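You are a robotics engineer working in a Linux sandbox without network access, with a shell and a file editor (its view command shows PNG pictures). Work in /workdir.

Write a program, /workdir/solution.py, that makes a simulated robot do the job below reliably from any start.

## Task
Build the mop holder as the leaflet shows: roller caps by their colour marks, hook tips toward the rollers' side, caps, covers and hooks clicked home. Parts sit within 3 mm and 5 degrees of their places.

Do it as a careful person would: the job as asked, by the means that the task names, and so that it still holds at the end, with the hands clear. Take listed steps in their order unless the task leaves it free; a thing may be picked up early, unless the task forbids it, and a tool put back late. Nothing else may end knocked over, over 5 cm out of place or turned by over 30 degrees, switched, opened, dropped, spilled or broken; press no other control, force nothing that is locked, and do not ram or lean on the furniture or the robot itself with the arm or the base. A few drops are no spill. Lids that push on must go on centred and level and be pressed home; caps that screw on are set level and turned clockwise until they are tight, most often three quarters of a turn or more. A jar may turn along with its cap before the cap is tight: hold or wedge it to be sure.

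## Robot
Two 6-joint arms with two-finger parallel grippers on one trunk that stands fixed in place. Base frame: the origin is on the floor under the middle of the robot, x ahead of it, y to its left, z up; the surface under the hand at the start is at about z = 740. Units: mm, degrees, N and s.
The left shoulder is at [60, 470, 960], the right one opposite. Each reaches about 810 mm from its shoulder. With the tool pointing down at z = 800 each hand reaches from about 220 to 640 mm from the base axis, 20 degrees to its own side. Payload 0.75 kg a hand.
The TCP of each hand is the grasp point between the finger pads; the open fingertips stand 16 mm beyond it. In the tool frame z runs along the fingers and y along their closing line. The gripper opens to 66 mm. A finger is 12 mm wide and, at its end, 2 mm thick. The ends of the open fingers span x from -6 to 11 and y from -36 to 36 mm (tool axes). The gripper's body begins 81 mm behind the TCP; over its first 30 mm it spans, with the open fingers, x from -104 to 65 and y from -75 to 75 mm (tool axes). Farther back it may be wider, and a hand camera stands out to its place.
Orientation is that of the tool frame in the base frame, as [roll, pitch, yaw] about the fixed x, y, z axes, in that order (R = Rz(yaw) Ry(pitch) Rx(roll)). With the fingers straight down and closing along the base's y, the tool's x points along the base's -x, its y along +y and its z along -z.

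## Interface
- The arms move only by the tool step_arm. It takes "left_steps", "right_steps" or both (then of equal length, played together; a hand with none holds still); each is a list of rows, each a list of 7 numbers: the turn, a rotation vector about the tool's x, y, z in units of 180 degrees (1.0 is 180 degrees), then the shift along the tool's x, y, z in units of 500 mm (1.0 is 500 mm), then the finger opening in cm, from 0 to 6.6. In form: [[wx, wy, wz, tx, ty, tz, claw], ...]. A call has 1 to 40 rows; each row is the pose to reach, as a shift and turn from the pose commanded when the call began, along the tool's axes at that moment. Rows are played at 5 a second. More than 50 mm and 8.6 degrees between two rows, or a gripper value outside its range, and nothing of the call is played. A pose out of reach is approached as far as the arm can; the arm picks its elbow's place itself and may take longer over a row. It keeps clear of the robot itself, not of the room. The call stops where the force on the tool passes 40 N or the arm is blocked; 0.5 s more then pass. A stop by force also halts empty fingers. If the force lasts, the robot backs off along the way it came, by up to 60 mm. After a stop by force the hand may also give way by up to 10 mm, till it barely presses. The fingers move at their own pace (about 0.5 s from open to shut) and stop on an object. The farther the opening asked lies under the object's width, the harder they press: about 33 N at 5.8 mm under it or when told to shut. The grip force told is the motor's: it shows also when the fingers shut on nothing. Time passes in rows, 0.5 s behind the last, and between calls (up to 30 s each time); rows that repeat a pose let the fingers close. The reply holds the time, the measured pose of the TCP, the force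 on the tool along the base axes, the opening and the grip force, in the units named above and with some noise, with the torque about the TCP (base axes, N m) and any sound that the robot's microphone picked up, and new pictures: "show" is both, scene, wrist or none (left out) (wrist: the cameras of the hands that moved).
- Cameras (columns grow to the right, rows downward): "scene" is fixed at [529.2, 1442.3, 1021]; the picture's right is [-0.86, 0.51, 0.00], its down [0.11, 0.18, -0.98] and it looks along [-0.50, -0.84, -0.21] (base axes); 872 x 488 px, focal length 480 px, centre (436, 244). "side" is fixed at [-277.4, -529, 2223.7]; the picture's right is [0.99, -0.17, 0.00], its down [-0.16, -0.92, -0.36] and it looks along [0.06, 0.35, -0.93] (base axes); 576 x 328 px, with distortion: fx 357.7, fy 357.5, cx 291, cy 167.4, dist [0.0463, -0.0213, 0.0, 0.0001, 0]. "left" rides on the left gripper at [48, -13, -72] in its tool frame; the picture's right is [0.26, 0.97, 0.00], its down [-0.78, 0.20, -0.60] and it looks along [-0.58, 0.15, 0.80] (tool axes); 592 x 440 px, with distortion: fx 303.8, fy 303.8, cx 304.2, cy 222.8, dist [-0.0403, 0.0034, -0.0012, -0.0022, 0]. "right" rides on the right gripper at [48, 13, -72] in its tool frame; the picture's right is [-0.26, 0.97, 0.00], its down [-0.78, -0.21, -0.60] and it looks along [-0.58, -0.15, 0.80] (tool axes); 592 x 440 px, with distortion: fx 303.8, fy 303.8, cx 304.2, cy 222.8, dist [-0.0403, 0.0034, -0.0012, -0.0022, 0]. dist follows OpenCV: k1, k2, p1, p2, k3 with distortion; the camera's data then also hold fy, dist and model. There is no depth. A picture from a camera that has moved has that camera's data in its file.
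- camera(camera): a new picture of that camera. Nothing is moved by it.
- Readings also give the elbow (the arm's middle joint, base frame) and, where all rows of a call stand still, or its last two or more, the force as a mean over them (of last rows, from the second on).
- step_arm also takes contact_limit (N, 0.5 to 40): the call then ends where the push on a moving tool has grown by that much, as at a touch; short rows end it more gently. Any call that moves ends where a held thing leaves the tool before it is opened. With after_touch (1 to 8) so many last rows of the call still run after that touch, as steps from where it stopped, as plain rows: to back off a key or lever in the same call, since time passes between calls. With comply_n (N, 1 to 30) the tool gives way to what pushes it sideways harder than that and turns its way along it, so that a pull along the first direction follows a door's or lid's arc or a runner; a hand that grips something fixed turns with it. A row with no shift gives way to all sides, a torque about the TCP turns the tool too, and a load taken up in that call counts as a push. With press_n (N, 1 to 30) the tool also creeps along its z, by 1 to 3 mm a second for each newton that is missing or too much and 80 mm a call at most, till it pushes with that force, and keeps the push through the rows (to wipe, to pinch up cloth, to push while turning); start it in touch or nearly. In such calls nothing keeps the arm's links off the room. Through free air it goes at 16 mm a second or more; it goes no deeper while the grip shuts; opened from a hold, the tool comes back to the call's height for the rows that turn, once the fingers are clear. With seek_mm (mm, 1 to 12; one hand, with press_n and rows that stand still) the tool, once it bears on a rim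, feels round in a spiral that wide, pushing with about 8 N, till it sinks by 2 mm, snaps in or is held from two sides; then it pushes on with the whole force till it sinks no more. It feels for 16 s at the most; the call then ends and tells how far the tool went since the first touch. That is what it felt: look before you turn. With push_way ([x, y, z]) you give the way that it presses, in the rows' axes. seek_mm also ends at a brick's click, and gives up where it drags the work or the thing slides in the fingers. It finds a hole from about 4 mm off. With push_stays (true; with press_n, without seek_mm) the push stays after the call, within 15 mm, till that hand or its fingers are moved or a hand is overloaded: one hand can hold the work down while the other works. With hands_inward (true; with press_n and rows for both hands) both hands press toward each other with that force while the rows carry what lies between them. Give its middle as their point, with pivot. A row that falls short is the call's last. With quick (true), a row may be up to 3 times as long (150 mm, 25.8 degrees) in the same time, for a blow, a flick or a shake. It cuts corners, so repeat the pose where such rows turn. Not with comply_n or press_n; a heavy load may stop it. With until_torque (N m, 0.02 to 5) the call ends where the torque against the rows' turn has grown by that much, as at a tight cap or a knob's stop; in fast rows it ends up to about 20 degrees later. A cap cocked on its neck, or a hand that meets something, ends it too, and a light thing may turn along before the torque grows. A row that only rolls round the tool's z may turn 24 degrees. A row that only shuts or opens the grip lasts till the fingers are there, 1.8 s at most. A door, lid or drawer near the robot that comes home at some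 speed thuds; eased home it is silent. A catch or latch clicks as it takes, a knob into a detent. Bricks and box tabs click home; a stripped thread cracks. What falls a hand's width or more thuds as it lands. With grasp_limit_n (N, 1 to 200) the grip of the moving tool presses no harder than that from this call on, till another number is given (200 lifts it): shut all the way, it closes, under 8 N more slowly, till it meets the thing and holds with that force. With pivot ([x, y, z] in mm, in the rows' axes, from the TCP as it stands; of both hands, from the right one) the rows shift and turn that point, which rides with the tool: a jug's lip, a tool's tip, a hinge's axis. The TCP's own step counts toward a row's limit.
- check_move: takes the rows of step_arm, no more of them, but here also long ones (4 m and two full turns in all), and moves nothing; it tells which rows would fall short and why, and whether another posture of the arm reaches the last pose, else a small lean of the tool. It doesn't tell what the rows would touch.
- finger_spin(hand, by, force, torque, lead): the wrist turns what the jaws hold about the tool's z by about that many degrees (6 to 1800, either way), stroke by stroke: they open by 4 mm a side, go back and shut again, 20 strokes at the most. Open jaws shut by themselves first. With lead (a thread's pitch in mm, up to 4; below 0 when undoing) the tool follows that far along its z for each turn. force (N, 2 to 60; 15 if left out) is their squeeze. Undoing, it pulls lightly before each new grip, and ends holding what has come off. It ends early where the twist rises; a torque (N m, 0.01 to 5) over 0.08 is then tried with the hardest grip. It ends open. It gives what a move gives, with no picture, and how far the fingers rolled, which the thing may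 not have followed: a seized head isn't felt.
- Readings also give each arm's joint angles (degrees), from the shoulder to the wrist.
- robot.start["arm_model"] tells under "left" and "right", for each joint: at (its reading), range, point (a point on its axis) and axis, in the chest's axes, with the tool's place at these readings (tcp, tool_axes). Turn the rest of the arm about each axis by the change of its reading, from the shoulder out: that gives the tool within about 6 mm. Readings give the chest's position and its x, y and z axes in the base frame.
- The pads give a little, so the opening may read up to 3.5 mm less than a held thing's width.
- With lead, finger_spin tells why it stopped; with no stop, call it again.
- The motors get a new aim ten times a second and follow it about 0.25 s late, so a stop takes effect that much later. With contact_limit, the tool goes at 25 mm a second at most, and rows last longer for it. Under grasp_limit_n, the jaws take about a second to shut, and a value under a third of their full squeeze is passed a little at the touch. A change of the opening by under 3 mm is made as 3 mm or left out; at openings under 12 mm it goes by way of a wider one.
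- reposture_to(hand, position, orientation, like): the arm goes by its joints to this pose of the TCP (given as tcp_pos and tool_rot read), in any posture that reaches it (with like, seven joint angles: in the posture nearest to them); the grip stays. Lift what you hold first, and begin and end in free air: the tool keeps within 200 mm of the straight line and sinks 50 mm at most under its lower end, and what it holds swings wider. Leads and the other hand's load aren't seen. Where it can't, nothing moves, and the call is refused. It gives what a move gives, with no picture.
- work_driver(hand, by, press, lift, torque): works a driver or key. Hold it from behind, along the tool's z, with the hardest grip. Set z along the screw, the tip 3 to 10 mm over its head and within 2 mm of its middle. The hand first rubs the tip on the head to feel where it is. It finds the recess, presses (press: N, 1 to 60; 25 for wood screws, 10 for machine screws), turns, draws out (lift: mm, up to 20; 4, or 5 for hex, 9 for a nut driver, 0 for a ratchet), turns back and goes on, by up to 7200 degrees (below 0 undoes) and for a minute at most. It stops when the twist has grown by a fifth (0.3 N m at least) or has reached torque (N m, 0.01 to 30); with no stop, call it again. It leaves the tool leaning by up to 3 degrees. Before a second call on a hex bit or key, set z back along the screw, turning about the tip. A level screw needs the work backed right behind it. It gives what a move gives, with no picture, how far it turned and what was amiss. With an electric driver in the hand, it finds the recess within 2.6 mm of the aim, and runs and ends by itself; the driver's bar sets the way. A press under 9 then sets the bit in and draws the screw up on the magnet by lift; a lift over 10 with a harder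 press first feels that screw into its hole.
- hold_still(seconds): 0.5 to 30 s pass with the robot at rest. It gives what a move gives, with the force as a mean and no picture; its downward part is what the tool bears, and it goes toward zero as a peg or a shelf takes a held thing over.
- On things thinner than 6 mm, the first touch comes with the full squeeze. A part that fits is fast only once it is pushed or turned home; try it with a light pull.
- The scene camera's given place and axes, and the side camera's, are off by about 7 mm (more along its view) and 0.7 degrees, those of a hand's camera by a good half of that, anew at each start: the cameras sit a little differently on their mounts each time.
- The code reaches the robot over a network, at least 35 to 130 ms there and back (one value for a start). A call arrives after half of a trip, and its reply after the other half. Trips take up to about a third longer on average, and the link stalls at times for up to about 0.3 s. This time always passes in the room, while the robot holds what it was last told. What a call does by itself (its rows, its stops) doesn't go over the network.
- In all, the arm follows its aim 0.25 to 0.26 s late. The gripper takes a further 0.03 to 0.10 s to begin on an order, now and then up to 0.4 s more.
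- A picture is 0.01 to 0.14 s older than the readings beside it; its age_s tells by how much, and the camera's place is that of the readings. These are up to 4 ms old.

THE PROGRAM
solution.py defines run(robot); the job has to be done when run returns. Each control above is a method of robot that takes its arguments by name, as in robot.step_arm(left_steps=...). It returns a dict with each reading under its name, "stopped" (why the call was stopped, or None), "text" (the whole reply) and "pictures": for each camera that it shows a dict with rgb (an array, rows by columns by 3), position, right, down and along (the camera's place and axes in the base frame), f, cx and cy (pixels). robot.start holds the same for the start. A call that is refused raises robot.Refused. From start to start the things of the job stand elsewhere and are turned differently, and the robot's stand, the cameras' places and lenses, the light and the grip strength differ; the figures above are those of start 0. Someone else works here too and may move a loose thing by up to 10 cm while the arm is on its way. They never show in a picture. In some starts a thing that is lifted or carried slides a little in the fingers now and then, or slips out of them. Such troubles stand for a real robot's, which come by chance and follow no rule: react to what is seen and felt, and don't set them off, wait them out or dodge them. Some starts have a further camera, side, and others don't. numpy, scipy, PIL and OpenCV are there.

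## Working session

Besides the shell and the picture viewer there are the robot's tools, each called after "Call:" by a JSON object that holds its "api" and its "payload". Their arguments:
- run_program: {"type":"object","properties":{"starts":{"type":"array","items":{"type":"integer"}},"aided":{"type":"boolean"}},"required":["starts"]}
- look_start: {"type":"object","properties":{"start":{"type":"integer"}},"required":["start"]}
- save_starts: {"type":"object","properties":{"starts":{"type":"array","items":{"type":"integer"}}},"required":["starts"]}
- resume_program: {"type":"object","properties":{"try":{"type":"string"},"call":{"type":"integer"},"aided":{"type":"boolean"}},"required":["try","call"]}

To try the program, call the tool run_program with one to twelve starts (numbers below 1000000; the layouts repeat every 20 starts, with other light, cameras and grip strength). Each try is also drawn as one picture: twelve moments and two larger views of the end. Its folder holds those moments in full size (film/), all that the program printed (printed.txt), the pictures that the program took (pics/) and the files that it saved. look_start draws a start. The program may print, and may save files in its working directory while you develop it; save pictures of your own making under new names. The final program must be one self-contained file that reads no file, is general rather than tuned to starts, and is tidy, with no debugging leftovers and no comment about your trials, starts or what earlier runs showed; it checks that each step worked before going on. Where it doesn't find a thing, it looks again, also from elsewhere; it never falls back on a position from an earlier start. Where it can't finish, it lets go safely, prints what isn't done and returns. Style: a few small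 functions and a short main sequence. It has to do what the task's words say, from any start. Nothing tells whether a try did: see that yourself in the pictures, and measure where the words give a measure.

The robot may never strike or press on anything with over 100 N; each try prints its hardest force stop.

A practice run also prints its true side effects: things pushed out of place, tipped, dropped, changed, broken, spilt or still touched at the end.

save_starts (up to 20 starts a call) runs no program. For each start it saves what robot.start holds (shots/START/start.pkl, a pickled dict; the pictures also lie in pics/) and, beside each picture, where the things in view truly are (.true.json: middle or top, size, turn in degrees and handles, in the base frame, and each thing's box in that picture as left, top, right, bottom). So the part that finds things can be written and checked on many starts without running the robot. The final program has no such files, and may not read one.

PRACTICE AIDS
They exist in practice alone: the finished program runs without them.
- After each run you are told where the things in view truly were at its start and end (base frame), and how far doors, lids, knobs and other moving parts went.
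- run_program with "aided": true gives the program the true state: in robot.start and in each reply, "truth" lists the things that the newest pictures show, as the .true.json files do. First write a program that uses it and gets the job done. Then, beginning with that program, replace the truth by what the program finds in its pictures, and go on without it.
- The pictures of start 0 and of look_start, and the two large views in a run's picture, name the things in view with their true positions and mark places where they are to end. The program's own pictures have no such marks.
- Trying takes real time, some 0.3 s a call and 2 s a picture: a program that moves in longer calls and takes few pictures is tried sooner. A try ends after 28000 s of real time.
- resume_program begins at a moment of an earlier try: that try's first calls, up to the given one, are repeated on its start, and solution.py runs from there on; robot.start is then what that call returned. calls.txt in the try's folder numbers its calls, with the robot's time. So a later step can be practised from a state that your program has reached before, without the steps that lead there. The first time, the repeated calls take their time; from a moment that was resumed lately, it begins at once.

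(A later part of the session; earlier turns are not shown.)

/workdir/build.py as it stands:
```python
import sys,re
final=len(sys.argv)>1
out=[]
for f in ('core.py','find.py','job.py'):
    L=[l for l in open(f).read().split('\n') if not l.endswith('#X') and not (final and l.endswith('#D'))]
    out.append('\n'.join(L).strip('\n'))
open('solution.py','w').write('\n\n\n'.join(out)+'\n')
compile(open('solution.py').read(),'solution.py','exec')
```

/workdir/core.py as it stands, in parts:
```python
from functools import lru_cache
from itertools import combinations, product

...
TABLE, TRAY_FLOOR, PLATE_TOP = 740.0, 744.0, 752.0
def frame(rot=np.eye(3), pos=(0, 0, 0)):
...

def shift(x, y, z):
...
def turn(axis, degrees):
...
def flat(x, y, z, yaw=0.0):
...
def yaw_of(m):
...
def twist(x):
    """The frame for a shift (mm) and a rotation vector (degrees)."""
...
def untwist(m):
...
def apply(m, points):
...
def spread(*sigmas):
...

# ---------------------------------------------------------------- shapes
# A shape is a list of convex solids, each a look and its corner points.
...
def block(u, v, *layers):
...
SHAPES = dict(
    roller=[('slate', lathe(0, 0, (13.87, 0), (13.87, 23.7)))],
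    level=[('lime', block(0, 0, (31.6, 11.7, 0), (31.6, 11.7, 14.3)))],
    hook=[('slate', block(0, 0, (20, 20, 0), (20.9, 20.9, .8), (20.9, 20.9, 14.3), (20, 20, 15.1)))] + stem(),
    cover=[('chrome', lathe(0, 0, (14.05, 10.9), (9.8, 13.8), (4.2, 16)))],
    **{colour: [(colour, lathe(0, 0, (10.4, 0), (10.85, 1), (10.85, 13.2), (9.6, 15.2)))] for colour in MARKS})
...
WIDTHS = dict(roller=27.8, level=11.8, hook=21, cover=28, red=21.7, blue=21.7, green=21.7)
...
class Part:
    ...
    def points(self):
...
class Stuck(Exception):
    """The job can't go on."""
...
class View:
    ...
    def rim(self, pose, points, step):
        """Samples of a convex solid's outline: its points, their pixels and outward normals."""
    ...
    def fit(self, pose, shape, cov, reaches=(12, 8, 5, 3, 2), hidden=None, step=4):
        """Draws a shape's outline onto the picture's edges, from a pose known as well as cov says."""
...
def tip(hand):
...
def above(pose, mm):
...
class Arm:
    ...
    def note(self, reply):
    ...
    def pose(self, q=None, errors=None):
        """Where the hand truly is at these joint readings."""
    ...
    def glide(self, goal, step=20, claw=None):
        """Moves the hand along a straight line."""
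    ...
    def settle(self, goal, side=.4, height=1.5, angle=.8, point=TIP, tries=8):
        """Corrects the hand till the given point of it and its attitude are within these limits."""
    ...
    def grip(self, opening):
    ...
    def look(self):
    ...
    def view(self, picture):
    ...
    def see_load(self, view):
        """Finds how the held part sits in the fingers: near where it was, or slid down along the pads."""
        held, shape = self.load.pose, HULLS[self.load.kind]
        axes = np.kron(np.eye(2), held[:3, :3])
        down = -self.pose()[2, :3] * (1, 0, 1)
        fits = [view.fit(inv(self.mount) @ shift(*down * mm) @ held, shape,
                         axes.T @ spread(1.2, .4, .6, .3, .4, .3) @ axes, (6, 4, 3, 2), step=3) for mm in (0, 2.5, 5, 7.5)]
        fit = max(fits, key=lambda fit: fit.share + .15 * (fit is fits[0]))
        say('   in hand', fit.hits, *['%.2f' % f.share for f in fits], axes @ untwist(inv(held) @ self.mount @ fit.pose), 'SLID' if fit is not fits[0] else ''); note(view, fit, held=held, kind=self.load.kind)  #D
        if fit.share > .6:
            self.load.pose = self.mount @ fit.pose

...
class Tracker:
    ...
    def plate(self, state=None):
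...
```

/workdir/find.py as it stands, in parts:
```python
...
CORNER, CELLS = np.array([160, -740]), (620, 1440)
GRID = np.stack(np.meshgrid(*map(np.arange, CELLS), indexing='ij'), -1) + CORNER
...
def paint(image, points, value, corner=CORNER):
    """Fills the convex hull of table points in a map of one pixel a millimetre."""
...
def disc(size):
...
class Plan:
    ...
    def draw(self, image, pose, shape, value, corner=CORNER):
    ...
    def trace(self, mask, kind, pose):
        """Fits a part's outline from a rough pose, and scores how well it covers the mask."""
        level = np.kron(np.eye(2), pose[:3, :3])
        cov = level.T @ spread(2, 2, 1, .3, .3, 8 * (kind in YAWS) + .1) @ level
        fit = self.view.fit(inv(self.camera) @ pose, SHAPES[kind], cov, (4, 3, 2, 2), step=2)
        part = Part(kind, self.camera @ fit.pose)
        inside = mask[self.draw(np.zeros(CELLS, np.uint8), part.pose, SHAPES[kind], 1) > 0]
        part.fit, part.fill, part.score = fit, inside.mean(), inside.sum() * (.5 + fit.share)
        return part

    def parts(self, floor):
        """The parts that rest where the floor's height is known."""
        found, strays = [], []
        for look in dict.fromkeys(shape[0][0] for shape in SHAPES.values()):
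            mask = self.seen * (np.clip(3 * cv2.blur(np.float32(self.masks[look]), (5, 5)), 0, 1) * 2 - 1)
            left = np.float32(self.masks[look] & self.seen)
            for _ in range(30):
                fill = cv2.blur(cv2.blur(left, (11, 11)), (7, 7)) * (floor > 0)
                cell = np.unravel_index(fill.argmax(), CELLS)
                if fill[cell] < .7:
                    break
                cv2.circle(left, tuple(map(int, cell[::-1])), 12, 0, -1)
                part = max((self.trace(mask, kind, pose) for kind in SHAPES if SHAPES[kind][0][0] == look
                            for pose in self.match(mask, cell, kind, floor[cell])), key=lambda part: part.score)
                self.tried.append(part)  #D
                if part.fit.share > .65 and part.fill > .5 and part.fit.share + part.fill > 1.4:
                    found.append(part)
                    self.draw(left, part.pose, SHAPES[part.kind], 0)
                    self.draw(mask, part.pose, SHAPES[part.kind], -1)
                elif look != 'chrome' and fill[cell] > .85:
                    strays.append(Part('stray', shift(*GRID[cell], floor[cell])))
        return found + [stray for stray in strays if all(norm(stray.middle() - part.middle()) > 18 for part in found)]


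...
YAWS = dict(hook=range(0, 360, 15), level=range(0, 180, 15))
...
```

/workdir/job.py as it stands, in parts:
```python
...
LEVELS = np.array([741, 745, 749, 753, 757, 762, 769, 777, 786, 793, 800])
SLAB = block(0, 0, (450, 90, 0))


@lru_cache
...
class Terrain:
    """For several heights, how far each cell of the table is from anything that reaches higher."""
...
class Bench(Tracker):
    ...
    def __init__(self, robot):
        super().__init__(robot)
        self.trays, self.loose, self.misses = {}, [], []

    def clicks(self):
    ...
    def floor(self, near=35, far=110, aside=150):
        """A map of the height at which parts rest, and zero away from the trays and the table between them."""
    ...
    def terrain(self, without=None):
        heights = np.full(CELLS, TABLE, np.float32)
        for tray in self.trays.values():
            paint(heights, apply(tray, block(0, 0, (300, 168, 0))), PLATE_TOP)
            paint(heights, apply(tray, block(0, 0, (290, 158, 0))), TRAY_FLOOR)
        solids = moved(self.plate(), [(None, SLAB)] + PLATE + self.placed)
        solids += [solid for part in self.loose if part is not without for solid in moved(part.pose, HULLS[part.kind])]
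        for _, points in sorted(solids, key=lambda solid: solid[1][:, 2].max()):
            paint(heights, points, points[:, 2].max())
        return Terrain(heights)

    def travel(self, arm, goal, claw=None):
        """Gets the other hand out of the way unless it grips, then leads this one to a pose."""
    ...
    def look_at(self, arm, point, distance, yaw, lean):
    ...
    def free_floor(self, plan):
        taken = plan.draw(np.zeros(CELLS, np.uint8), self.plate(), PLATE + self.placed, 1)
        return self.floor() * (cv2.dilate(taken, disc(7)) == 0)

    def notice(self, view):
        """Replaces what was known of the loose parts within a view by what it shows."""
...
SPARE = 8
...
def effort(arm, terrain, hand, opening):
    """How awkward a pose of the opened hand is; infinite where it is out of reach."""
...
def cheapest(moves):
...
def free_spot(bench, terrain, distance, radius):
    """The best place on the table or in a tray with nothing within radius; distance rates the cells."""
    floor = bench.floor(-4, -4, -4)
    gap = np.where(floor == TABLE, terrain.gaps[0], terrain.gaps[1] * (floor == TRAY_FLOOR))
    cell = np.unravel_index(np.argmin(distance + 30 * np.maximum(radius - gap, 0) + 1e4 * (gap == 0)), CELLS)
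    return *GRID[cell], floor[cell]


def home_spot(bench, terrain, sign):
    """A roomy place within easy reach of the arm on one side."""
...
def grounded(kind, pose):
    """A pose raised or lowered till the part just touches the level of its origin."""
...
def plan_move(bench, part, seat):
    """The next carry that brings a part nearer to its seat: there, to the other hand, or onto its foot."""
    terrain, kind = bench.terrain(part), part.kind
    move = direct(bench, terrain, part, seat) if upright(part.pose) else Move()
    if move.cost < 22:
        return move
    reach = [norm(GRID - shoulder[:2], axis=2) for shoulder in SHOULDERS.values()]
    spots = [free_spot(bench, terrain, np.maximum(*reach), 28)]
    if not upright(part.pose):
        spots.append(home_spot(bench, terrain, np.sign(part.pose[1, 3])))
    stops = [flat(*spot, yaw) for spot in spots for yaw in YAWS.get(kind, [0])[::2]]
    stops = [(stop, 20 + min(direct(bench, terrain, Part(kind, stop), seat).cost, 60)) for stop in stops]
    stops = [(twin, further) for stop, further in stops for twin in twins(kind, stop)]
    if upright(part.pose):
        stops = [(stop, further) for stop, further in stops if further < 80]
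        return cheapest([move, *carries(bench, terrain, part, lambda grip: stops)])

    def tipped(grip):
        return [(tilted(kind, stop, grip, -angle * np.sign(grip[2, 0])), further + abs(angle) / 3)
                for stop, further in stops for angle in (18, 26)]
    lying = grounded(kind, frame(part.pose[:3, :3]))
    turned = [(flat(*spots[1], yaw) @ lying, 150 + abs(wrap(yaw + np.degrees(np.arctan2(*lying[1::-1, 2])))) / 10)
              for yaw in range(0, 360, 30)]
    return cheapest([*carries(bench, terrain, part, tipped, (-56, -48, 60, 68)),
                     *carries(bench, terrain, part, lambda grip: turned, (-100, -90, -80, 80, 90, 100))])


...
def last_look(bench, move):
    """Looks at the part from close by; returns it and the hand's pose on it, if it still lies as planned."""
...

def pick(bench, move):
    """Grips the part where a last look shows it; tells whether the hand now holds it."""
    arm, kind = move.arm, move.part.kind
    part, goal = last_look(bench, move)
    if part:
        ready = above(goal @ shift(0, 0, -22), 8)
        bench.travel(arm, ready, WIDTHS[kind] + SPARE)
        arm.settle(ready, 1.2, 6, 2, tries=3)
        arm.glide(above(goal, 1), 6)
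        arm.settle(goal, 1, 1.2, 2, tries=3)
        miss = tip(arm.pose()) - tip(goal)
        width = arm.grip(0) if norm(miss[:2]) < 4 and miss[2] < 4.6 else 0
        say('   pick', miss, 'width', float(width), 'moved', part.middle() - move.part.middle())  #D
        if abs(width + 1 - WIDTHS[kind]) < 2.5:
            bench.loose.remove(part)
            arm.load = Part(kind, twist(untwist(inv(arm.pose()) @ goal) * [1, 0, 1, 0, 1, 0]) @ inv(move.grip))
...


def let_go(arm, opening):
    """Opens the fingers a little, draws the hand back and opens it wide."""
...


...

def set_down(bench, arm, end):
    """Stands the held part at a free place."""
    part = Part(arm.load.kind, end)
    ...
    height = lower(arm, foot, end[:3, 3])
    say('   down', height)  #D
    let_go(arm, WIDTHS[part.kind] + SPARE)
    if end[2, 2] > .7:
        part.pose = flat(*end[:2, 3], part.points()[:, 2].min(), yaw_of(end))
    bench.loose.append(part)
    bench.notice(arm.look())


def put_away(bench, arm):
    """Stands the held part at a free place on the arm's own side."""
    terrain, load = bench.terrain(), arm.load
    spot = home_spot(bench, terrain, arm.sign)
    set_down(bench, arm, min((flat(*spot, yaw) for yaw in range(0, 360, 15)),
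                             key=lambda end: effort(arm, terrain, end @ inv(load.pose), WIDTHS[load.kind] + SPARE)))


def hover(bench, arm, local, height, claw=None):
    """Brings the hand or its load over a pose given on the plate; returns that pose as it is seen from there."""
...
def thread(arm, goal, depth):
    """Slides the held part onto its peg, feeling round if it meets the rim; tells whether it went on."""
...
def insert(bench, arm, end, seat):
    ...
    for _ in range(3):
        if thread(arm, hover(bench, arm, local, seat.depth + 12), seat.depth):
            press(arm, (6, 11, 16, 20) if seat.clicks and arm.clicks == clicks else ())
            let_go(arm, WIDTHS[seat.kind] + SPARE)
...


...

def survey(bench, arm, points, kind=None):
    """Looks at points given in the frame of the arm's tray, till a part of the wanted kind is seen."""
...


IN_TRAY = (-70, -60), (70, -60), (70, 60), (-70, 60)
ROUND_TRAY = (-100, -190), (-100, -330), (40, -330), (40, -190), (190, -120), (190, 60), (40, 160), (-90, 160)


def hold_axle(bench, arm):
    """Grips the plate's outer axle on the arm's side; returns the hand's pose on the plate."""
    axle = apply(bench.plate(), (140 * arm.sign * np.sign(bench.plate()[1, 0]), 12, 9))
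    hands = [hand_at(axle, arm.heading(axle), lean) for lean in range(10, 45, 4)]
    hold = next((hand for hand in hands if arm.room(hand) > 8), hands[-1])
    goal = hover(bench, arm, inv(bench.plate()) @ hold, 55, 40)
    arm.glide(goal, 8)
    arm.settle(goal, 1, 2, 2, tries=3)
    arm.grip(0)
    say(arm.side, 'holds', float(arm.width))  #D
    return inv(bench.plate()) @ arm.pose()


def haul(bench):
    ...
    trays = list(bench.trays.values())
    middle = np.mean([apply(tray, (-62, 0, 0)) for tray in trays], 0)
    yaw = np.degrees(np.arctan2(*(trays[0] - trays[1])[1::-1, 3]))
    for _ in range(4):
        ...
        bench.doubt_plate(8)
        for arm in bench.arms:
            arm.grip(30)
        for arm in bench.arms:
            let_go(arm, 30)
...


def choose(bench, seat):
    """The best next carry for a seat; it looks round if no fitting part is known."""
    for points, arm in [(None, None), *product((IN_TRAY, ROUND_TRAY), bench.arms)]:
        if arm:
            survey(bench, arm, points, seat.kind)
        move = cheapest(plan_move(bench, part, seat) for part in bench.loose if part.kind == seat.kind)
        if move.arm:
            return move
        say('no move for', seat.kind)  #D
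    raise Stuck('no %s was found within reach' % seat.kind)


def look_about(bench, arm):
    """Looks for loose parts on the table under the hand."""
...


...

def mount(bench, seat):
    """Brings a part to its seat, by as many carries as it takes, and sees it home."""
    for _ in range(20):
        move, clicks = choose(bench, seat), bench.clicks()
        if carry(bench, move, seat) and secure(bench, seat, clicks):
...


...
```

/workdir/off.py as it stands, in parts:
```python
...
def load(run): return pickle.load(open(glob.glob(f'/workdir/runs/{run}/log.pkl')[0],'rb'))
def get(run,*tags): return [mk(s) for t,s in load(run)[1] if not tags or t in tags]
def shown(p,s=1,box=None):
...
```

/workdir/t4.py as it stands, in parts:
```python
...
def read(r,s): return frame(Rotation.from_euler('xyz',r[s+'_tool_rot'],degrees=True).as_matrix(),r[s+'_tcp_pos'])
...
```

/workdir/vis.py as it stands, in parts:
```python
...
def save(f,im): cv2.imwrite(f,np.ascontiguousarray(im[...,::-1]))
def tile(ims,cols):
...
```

View /workdir/v/a.png

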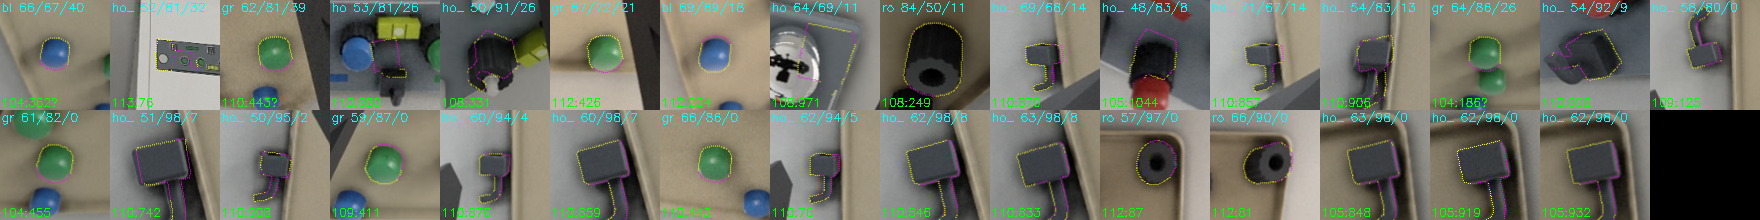

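```bash
cd /workdir && python3 - <<'E'
import re
def sub(path, old, new):
    s=open(path).read(); assert s.count(old)==1,(path,old,s.count(old)); open(path,'w').write(s.replace(old,new))
# detection
sub('find.py','''    def parts(self, floor):
''','''    def convinces(self, part, look, floor):
        """Whether a part meets its edges, fills its outline and stands out from what is round it."""
        area = self.draw(np.zeros(CELLS, np.uint8), part.pose, SHAPES[part.kind], 1)
        ring = cv2.dilate(area, disc(17)) > cv2.dilate(area, disc(7))
        spill = (self.masks[look] * self.seen + .5 * ~self.seen)[ring].mean()
        return part.fit.share > (.75 if floor == PLATE_TOP else .5) and part.fit.share + part.fill - spill > 1.27

    def parts(self, floor):
''')
sub('find.py','''if part.fit.share > .65 and part.fill > .5 and part.fit.share + part.fill > 1.4:''','''if self.convinces(part, look, floor[cell]):''')
# in-hand turn of hooks
sub('core.py','''        """Finds how the held part sits in the fingers: near where it was, or slid down along the pads."""''',
'''        """Finds how the held part sits in the fingers: near where it was, slid down, or a hook another way round."""''')
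sub('core.py','''        fits = [view.fit(inv(self.mount) @ shift(*down * mm) @ held, shape,
                         axes.T @ spread(1.2, .4, .6, .3, .4, .3) @ axes, (6, 4, 3, 2), step=3) for mm in (0, 2.5, 5, 7.5)]
''','''        guesses = [shift(*down * mm) @ held for mm in (0, 2.5, 5, 7.5)]
        guesses += [held @ turn(2, angle) for angle in (90, 180, 270) if self.load.kind == 'hook']
        fits = [view.fit(inv(self.mount) @ guess, shape, axes_cov(guess, 1.2, .4, .6, .3, .4, .3), (6, 4, 3, 2), step=3)
                for guess in guesses]
''')
sub('core.py','''        axes = np.kron(np.eye(2), held[:3, :3])
''','''        axes = np.kron(np.eye(2), held[:3, :3])  #D
''')
sub('core.py','''# ---------------------------------------------------------------- shapes''','''def axes_cov(pose, *sigmas):
    """Errors given along and about the outer axes, as a covariance in the pose's own."""
    axes = np.kron(np.eye(2), pose[:3, :3])
    return axes.T @ spread(*sigmas) @ axes


# ---------------------------------------------------------------- shapes''')
sub('find.py','''        level = np.kron(np.eye(2), pose[:3, :3])
        cov = level.T @ spread(2, 2, 1, .3, .3, 8 * (kind in YAWS) + .1) @ level
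''','''        cov = axes_cov(pose, 2, 2, 1, .3, .3, 8 * (kind in YAWS) + .1)
''')
sub('core.py','from itertools import combinations, product','from itertools import combinations, cycle, product')
# stand
sub('job.py','''            paint(heights, points, points[:, 2].max())
        return Terrain(heights)''','''            paint(heights, points, points[:, 2].max())
        return Terrain(heights + 100 * (GRID[..., 0] < STAND_X))''')
sub('job.py','''SLAB = block(0, 0, (450, 90, 0))
''','''SLAB = block(0, 0, (450, 90, 0))
STAND_X = 178  # the front of the robot's stand
''')
sub('job.py','''    cell = np.unravel_index(np.argmin(distance + 30 * np.maximum(radius - gap, 0) + 1e4 * (gap == 0)), CELLS)
''','''    cramped = 30 * np.maximum(radius - gap, 0) + 8 * np.maximum(STAND_X + 105 - GRID[..., 0], 0) + 1e4 * (gap == 0)
    cell = np.unravel_index(np.argmin(distance + cramped), CELLS)
''')
sub('job.py','''np.maximum(*reach), 28)]''','''np.maximum(*reach), 36 if kind == 'hook' else 28)]''')
sub('job.py','''    middle = np.mean([apply(tray, (-62, 0, 0)) for tray in trays], 0)
''','''    middle = np.maximum(np.mean([apply(tray, (-62, 0, 0)) for tray in trays], 0), (STAND_X + 195, -np.inf, 0))
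''')
sub('job.py','cv2.dilate(taken, disc(7))','cv2.dilate(taken, disc(13))')
# pick
old=open('job.py').read(); a=old.index('def pick(bench, move):'); b=old.index('def let_go(')
new='''def close_on(arm, kind, goal):
    """Lowers the open fingers round a part and shuts them, higher up if they also catch a tray's rim."""
    for lift in (0, 4, 7):
        arm.glide(above(goal, lift + 1), 6)
        arm.settle(above(goal, lift), 1, 1.2, 2, tries=3)
        miss = tip(arm.pose()) - tip(goal)
        excess = (arm.grip(0) if norm(miss[:2]) < 4 and miss[2] < lift + 4.6 else 0) + 1 - WIDTHS[kind]
        say('   pick', miss, 'excess', float(excess), 'RAISED' * bool(lift))  #D
        if not 2.2 <= excess < 6:
            break
        arm.grip(WIDTHS[kind] + SPARE)
    return abs(excess) < 2.2


def pick(bench, move):
    """Grips the part where a last look shows it; tells whether the hand now holds it."""
    arm, kind = move.arm, move.part.kind
    part, goal = last_look(bench, move)
    if part:
        ready = above(goal @ shift(0, 0, -22), 8)
        bench.travel(arm, ready, WIDTHS[kind] + SPARE)
        arm.settle(ready, 1.2, 6, 2, tries=3)
        if close_on(arm, kind, goal):
            bench.loose.remove(part)
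            arm.load = Part(kind, twist(untwist(inv(arm.pose()) @ goal) * [1, 0, 1, 0, 1, 0]) @ inv(move.grip))
            return True
        say('   MISSED')  #D
        let_go(arm, WIDTHS[kind] + SPARE)
        bench.notice(arm.look())
    bench.misses.append(goal)
    return False


'''
open('job.py','w').write(old[:a]+new+old[b:])
# set_down
sub('job.py','''def set_down(bench, arm, end):
    """Stands the held part at a free place."""''','''def set_down(bench, arm, end, last_try=False):
    """Stands the held part at a free place, or elsewhere if it meets something there."""''')
sub('job.py','''    say('   down', height)  #D
''','''    say('   down', height)  #D
    if height > 7 and not last_try:
        bench.loose.append(Part('stray', flat(*end[:3, 3])))
        arm.glide(above(arm.pose(), 15), 6)
        return put_away(bench, arm)
''')
sub('job.py','''    set_down(bench, arm, min((flat(*spot, yaw) for yaw in range(0, 360, 15)),
                             key=lambda end: effort(arm, terrain, end @ inv(load.pose), WIDTHS[load.kind] + SPARE)))
''','''    end = min((flat(*spot, yaw) for yaw in range(0, 360, 15)),
              key=lambda end: effort(arm, terrain, end @ inv(load.pose), WIDTHS[load.kind] + SPARE))
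    set_down(bench, arm, end, True)
''')
sub('job.py','''        if thread(arm, hover(bench, arm, local, seat.depth + 12), seat.depth):
''','''        goal = hover(bench, arm, local, seat.depth + 12)
        if abs(yaw_of(inv(arm.pose() @ arm.load.pose) @ goal)) > 45:
            say('   TWISTED')  #D
            break
        if thread(arm, goal, seat.depth):
''')
# tour
old=open('job.py').read(); a=old.index('def survey(bench'); b=old.index('def hold_axle(')
new='''IN_TRAY = (-70, -60), (70, -60), (70, 60), (-70, 60)
ROUND_TRAY = (-100, -190), (-100, -330), (40, -330), (40, -190), (190, -120), (190, 60), (40, 160), (-90, 160)
TOUR = [(hand, point, yaw) for yaw in (-15, -55) for points in (IN_TRAY, ROUND_TRAY) for hand in (0, 1) for point in points]


def survey(bench):
    """Looks for loose parts from the next place of a tour in and round both trays."""
    hand, (x, y), yaw = next(bench.tour)
    arm = bench.arms[hand]
    tray = bench.trays[arm.side]
    bench.notice(bench.look_at(arm, apply(tray, (x, y * arm.sign, 0)), 260, yaw_of(tray) + yaw * arm.sign, -20))


'''
open('job.py','w').write(old[:a]+new+old[b:])
old=open('job.py').read(); a=old.index('def choose(bench'); b=old.index('def look_about(')
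new='''def choose(bench, seat):
    """The best next carry for a seat; it looks round as long as no fitting part is known."""
    for _ in range(len(TOUR) + 1):
        move = cheapest(plan_move(bench, part, seat) for part in bench.loose if part.kind == seat.kind)
        if move.arm:
            return move
        say('no move for', seat.kind)  #D
        survey(bench)
    raise Stuck('no %s was found within reach' % seat.kind)


'''
open('job.py','w').write(old[:a]+new+old[b:])
sub('job.py','''        self.trays, self.loose, self.misses = {}, [], []
''','''        self.trays, self.loose, self.misses, self.tour = {}, [], [], cycle(TOUR)
''')
sub('job.py','''        for arm in bench.arms:
            survey(bench, arm, IN_TRAY)
''','''        for _ in IN_TRAY * 2:
            survey(bench)
''')
sub('job.py','''    for _ in range(20):
        move, clicks''','''    for _ in range(30):
        move, clicks''')
sub('job.py','''            mount(bench, seat)
''','''            mount(bench, seat)
        note(bench.look_at(bench.arms[1], bench.plate()[:3, 3], 330, 0, -20), final=1)  #D
''')
E
python3 build.py && python3 batch.py 2>/dev/null; cat batch.py | head -30; python3 redo.py 027_start110 846 876 027_start105 1023 027_start108 876 027_start113 504
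```

```text
"""python3 batch.py kinds RUN... : redo detection, print where it differs from the log"""
import sys,re
from redo import *
kinds=sys.argv[1].split(',')
def desc(q,P): return '%s%s(%d,%d)%d/%d%s'%(q.kind[:2],'' if upright(q.pose) else '_',*q.middle()[:2],99*q.fit.share,99*q.fill,'' if q.kind!='stray' and P.shows(q) else '?')
seen=set()
for run in sys.argv[2:]:
    logged={int(l.split()[0]):l.split()[2:] for l in open(f'runs/{run}/log.txt') if ' sees' in l}
    for k,p in load(run)[1]:
        if 'floor' not in p or k not in logged or p['side']=='left' and k<500: continue
        key=(run,*np.round(p['cam'][:3,3]/4).astype(int),len(logged[k]))
        if key in seen: continue
        seen.add(key)
        v,B,P,F=plan_for(p)
        old=[w for w in logged[k] if w[:2] in kinds]; new=[desc(q,P) for q in F if q.kind[:2] in kinds]
        miss=[desc(q,P) for q in P.tried if q not in F and q.kind[:2] in kinds and q.fit.share+q.fill>1.2]
        if old or new: print(run[4:],k,'OLD',*old,' NEW',*new,*(['  miss']+miss if miss else []),'<<<' if sorted(w[:3] for w in old if '?' not in w)!=sorted(w[:3] for w in new if '?' not in w) else '',flush=True)
846 ho_(464,-469)62/98 co(576,-434)80/90 2
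876 ho_(465,-469)60/94 co(564,-376)88/90 co(578,-433)90/87 7
1023 co(307,2)61/93 co(439,80)55/69? co(323,101)51/61? 3
876 co(290,2)63/94 2
504 bl(508,223)68/63 2
```

```bash
cd /workdir && python3 - <<'E'
def sub(path, old, new):
    s=open(path).read(); assert s.count(old)==1,(path,old,s.count(old)); open(path,'w').write(s.replace(old,new))
sub('job.py','''    spot = home_spot(bench, terrain, arm.sign)
    end = min((flat(*spot, yaw) for yaw in range(0, 360, 15)),
''','''    spot, rest = home_spot(bench, terrain, arm.sign), grounded(load.kind, frame((arm.pose() @ load.pose)[:3, :3]))
    end = min((flat(*spot, yaw) @ rest for yaw in range(0, 360, 15)),
''')
E
python3 build.py && python3 -c "import solution"
cat > sm.sh <<'E'
#!/bin/bash
# summary of a batch
for d in runs/$1_start*; do
echo "$(basename $d) res $(grep -c RESULT $d/log.txt) calls $(wc -l < $d/calls.txt) $(grep -o "BLOCKED\|PRESS HOME\|DROPPED\|STOPPED\|not there\|no move\|wiggle\|MISSED\|RAISED\|TWISTED" $d/log.txt | sort | uniq -c | awk '{n=$1;$1="";printf "%s=%s ",$0,n}') $(grep -h "Not done\|Error" $d/printed.txt | tr '\n' ';')"
done
E
chmod +x sm.sh
cat > fin.py <<'E'
"""tile the final pictures of a batch"""
import sys,glob
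from off import *
ims=[]
for d in sorted(glob.glob('runs/%s_start*'%sys.argv[1])):
    S=[p for k,p in load(d[5:])[1] if p.get('final')]
    if S:
        o=shown(S[0],1.5,(0,40,592,250)); cv2.putText(o,d[14:],(4,20),0,.7,(0,255,255),2); ims.append(o)
save('v/a.png',tile(ims,2))
E
```

```text
(no output)
```

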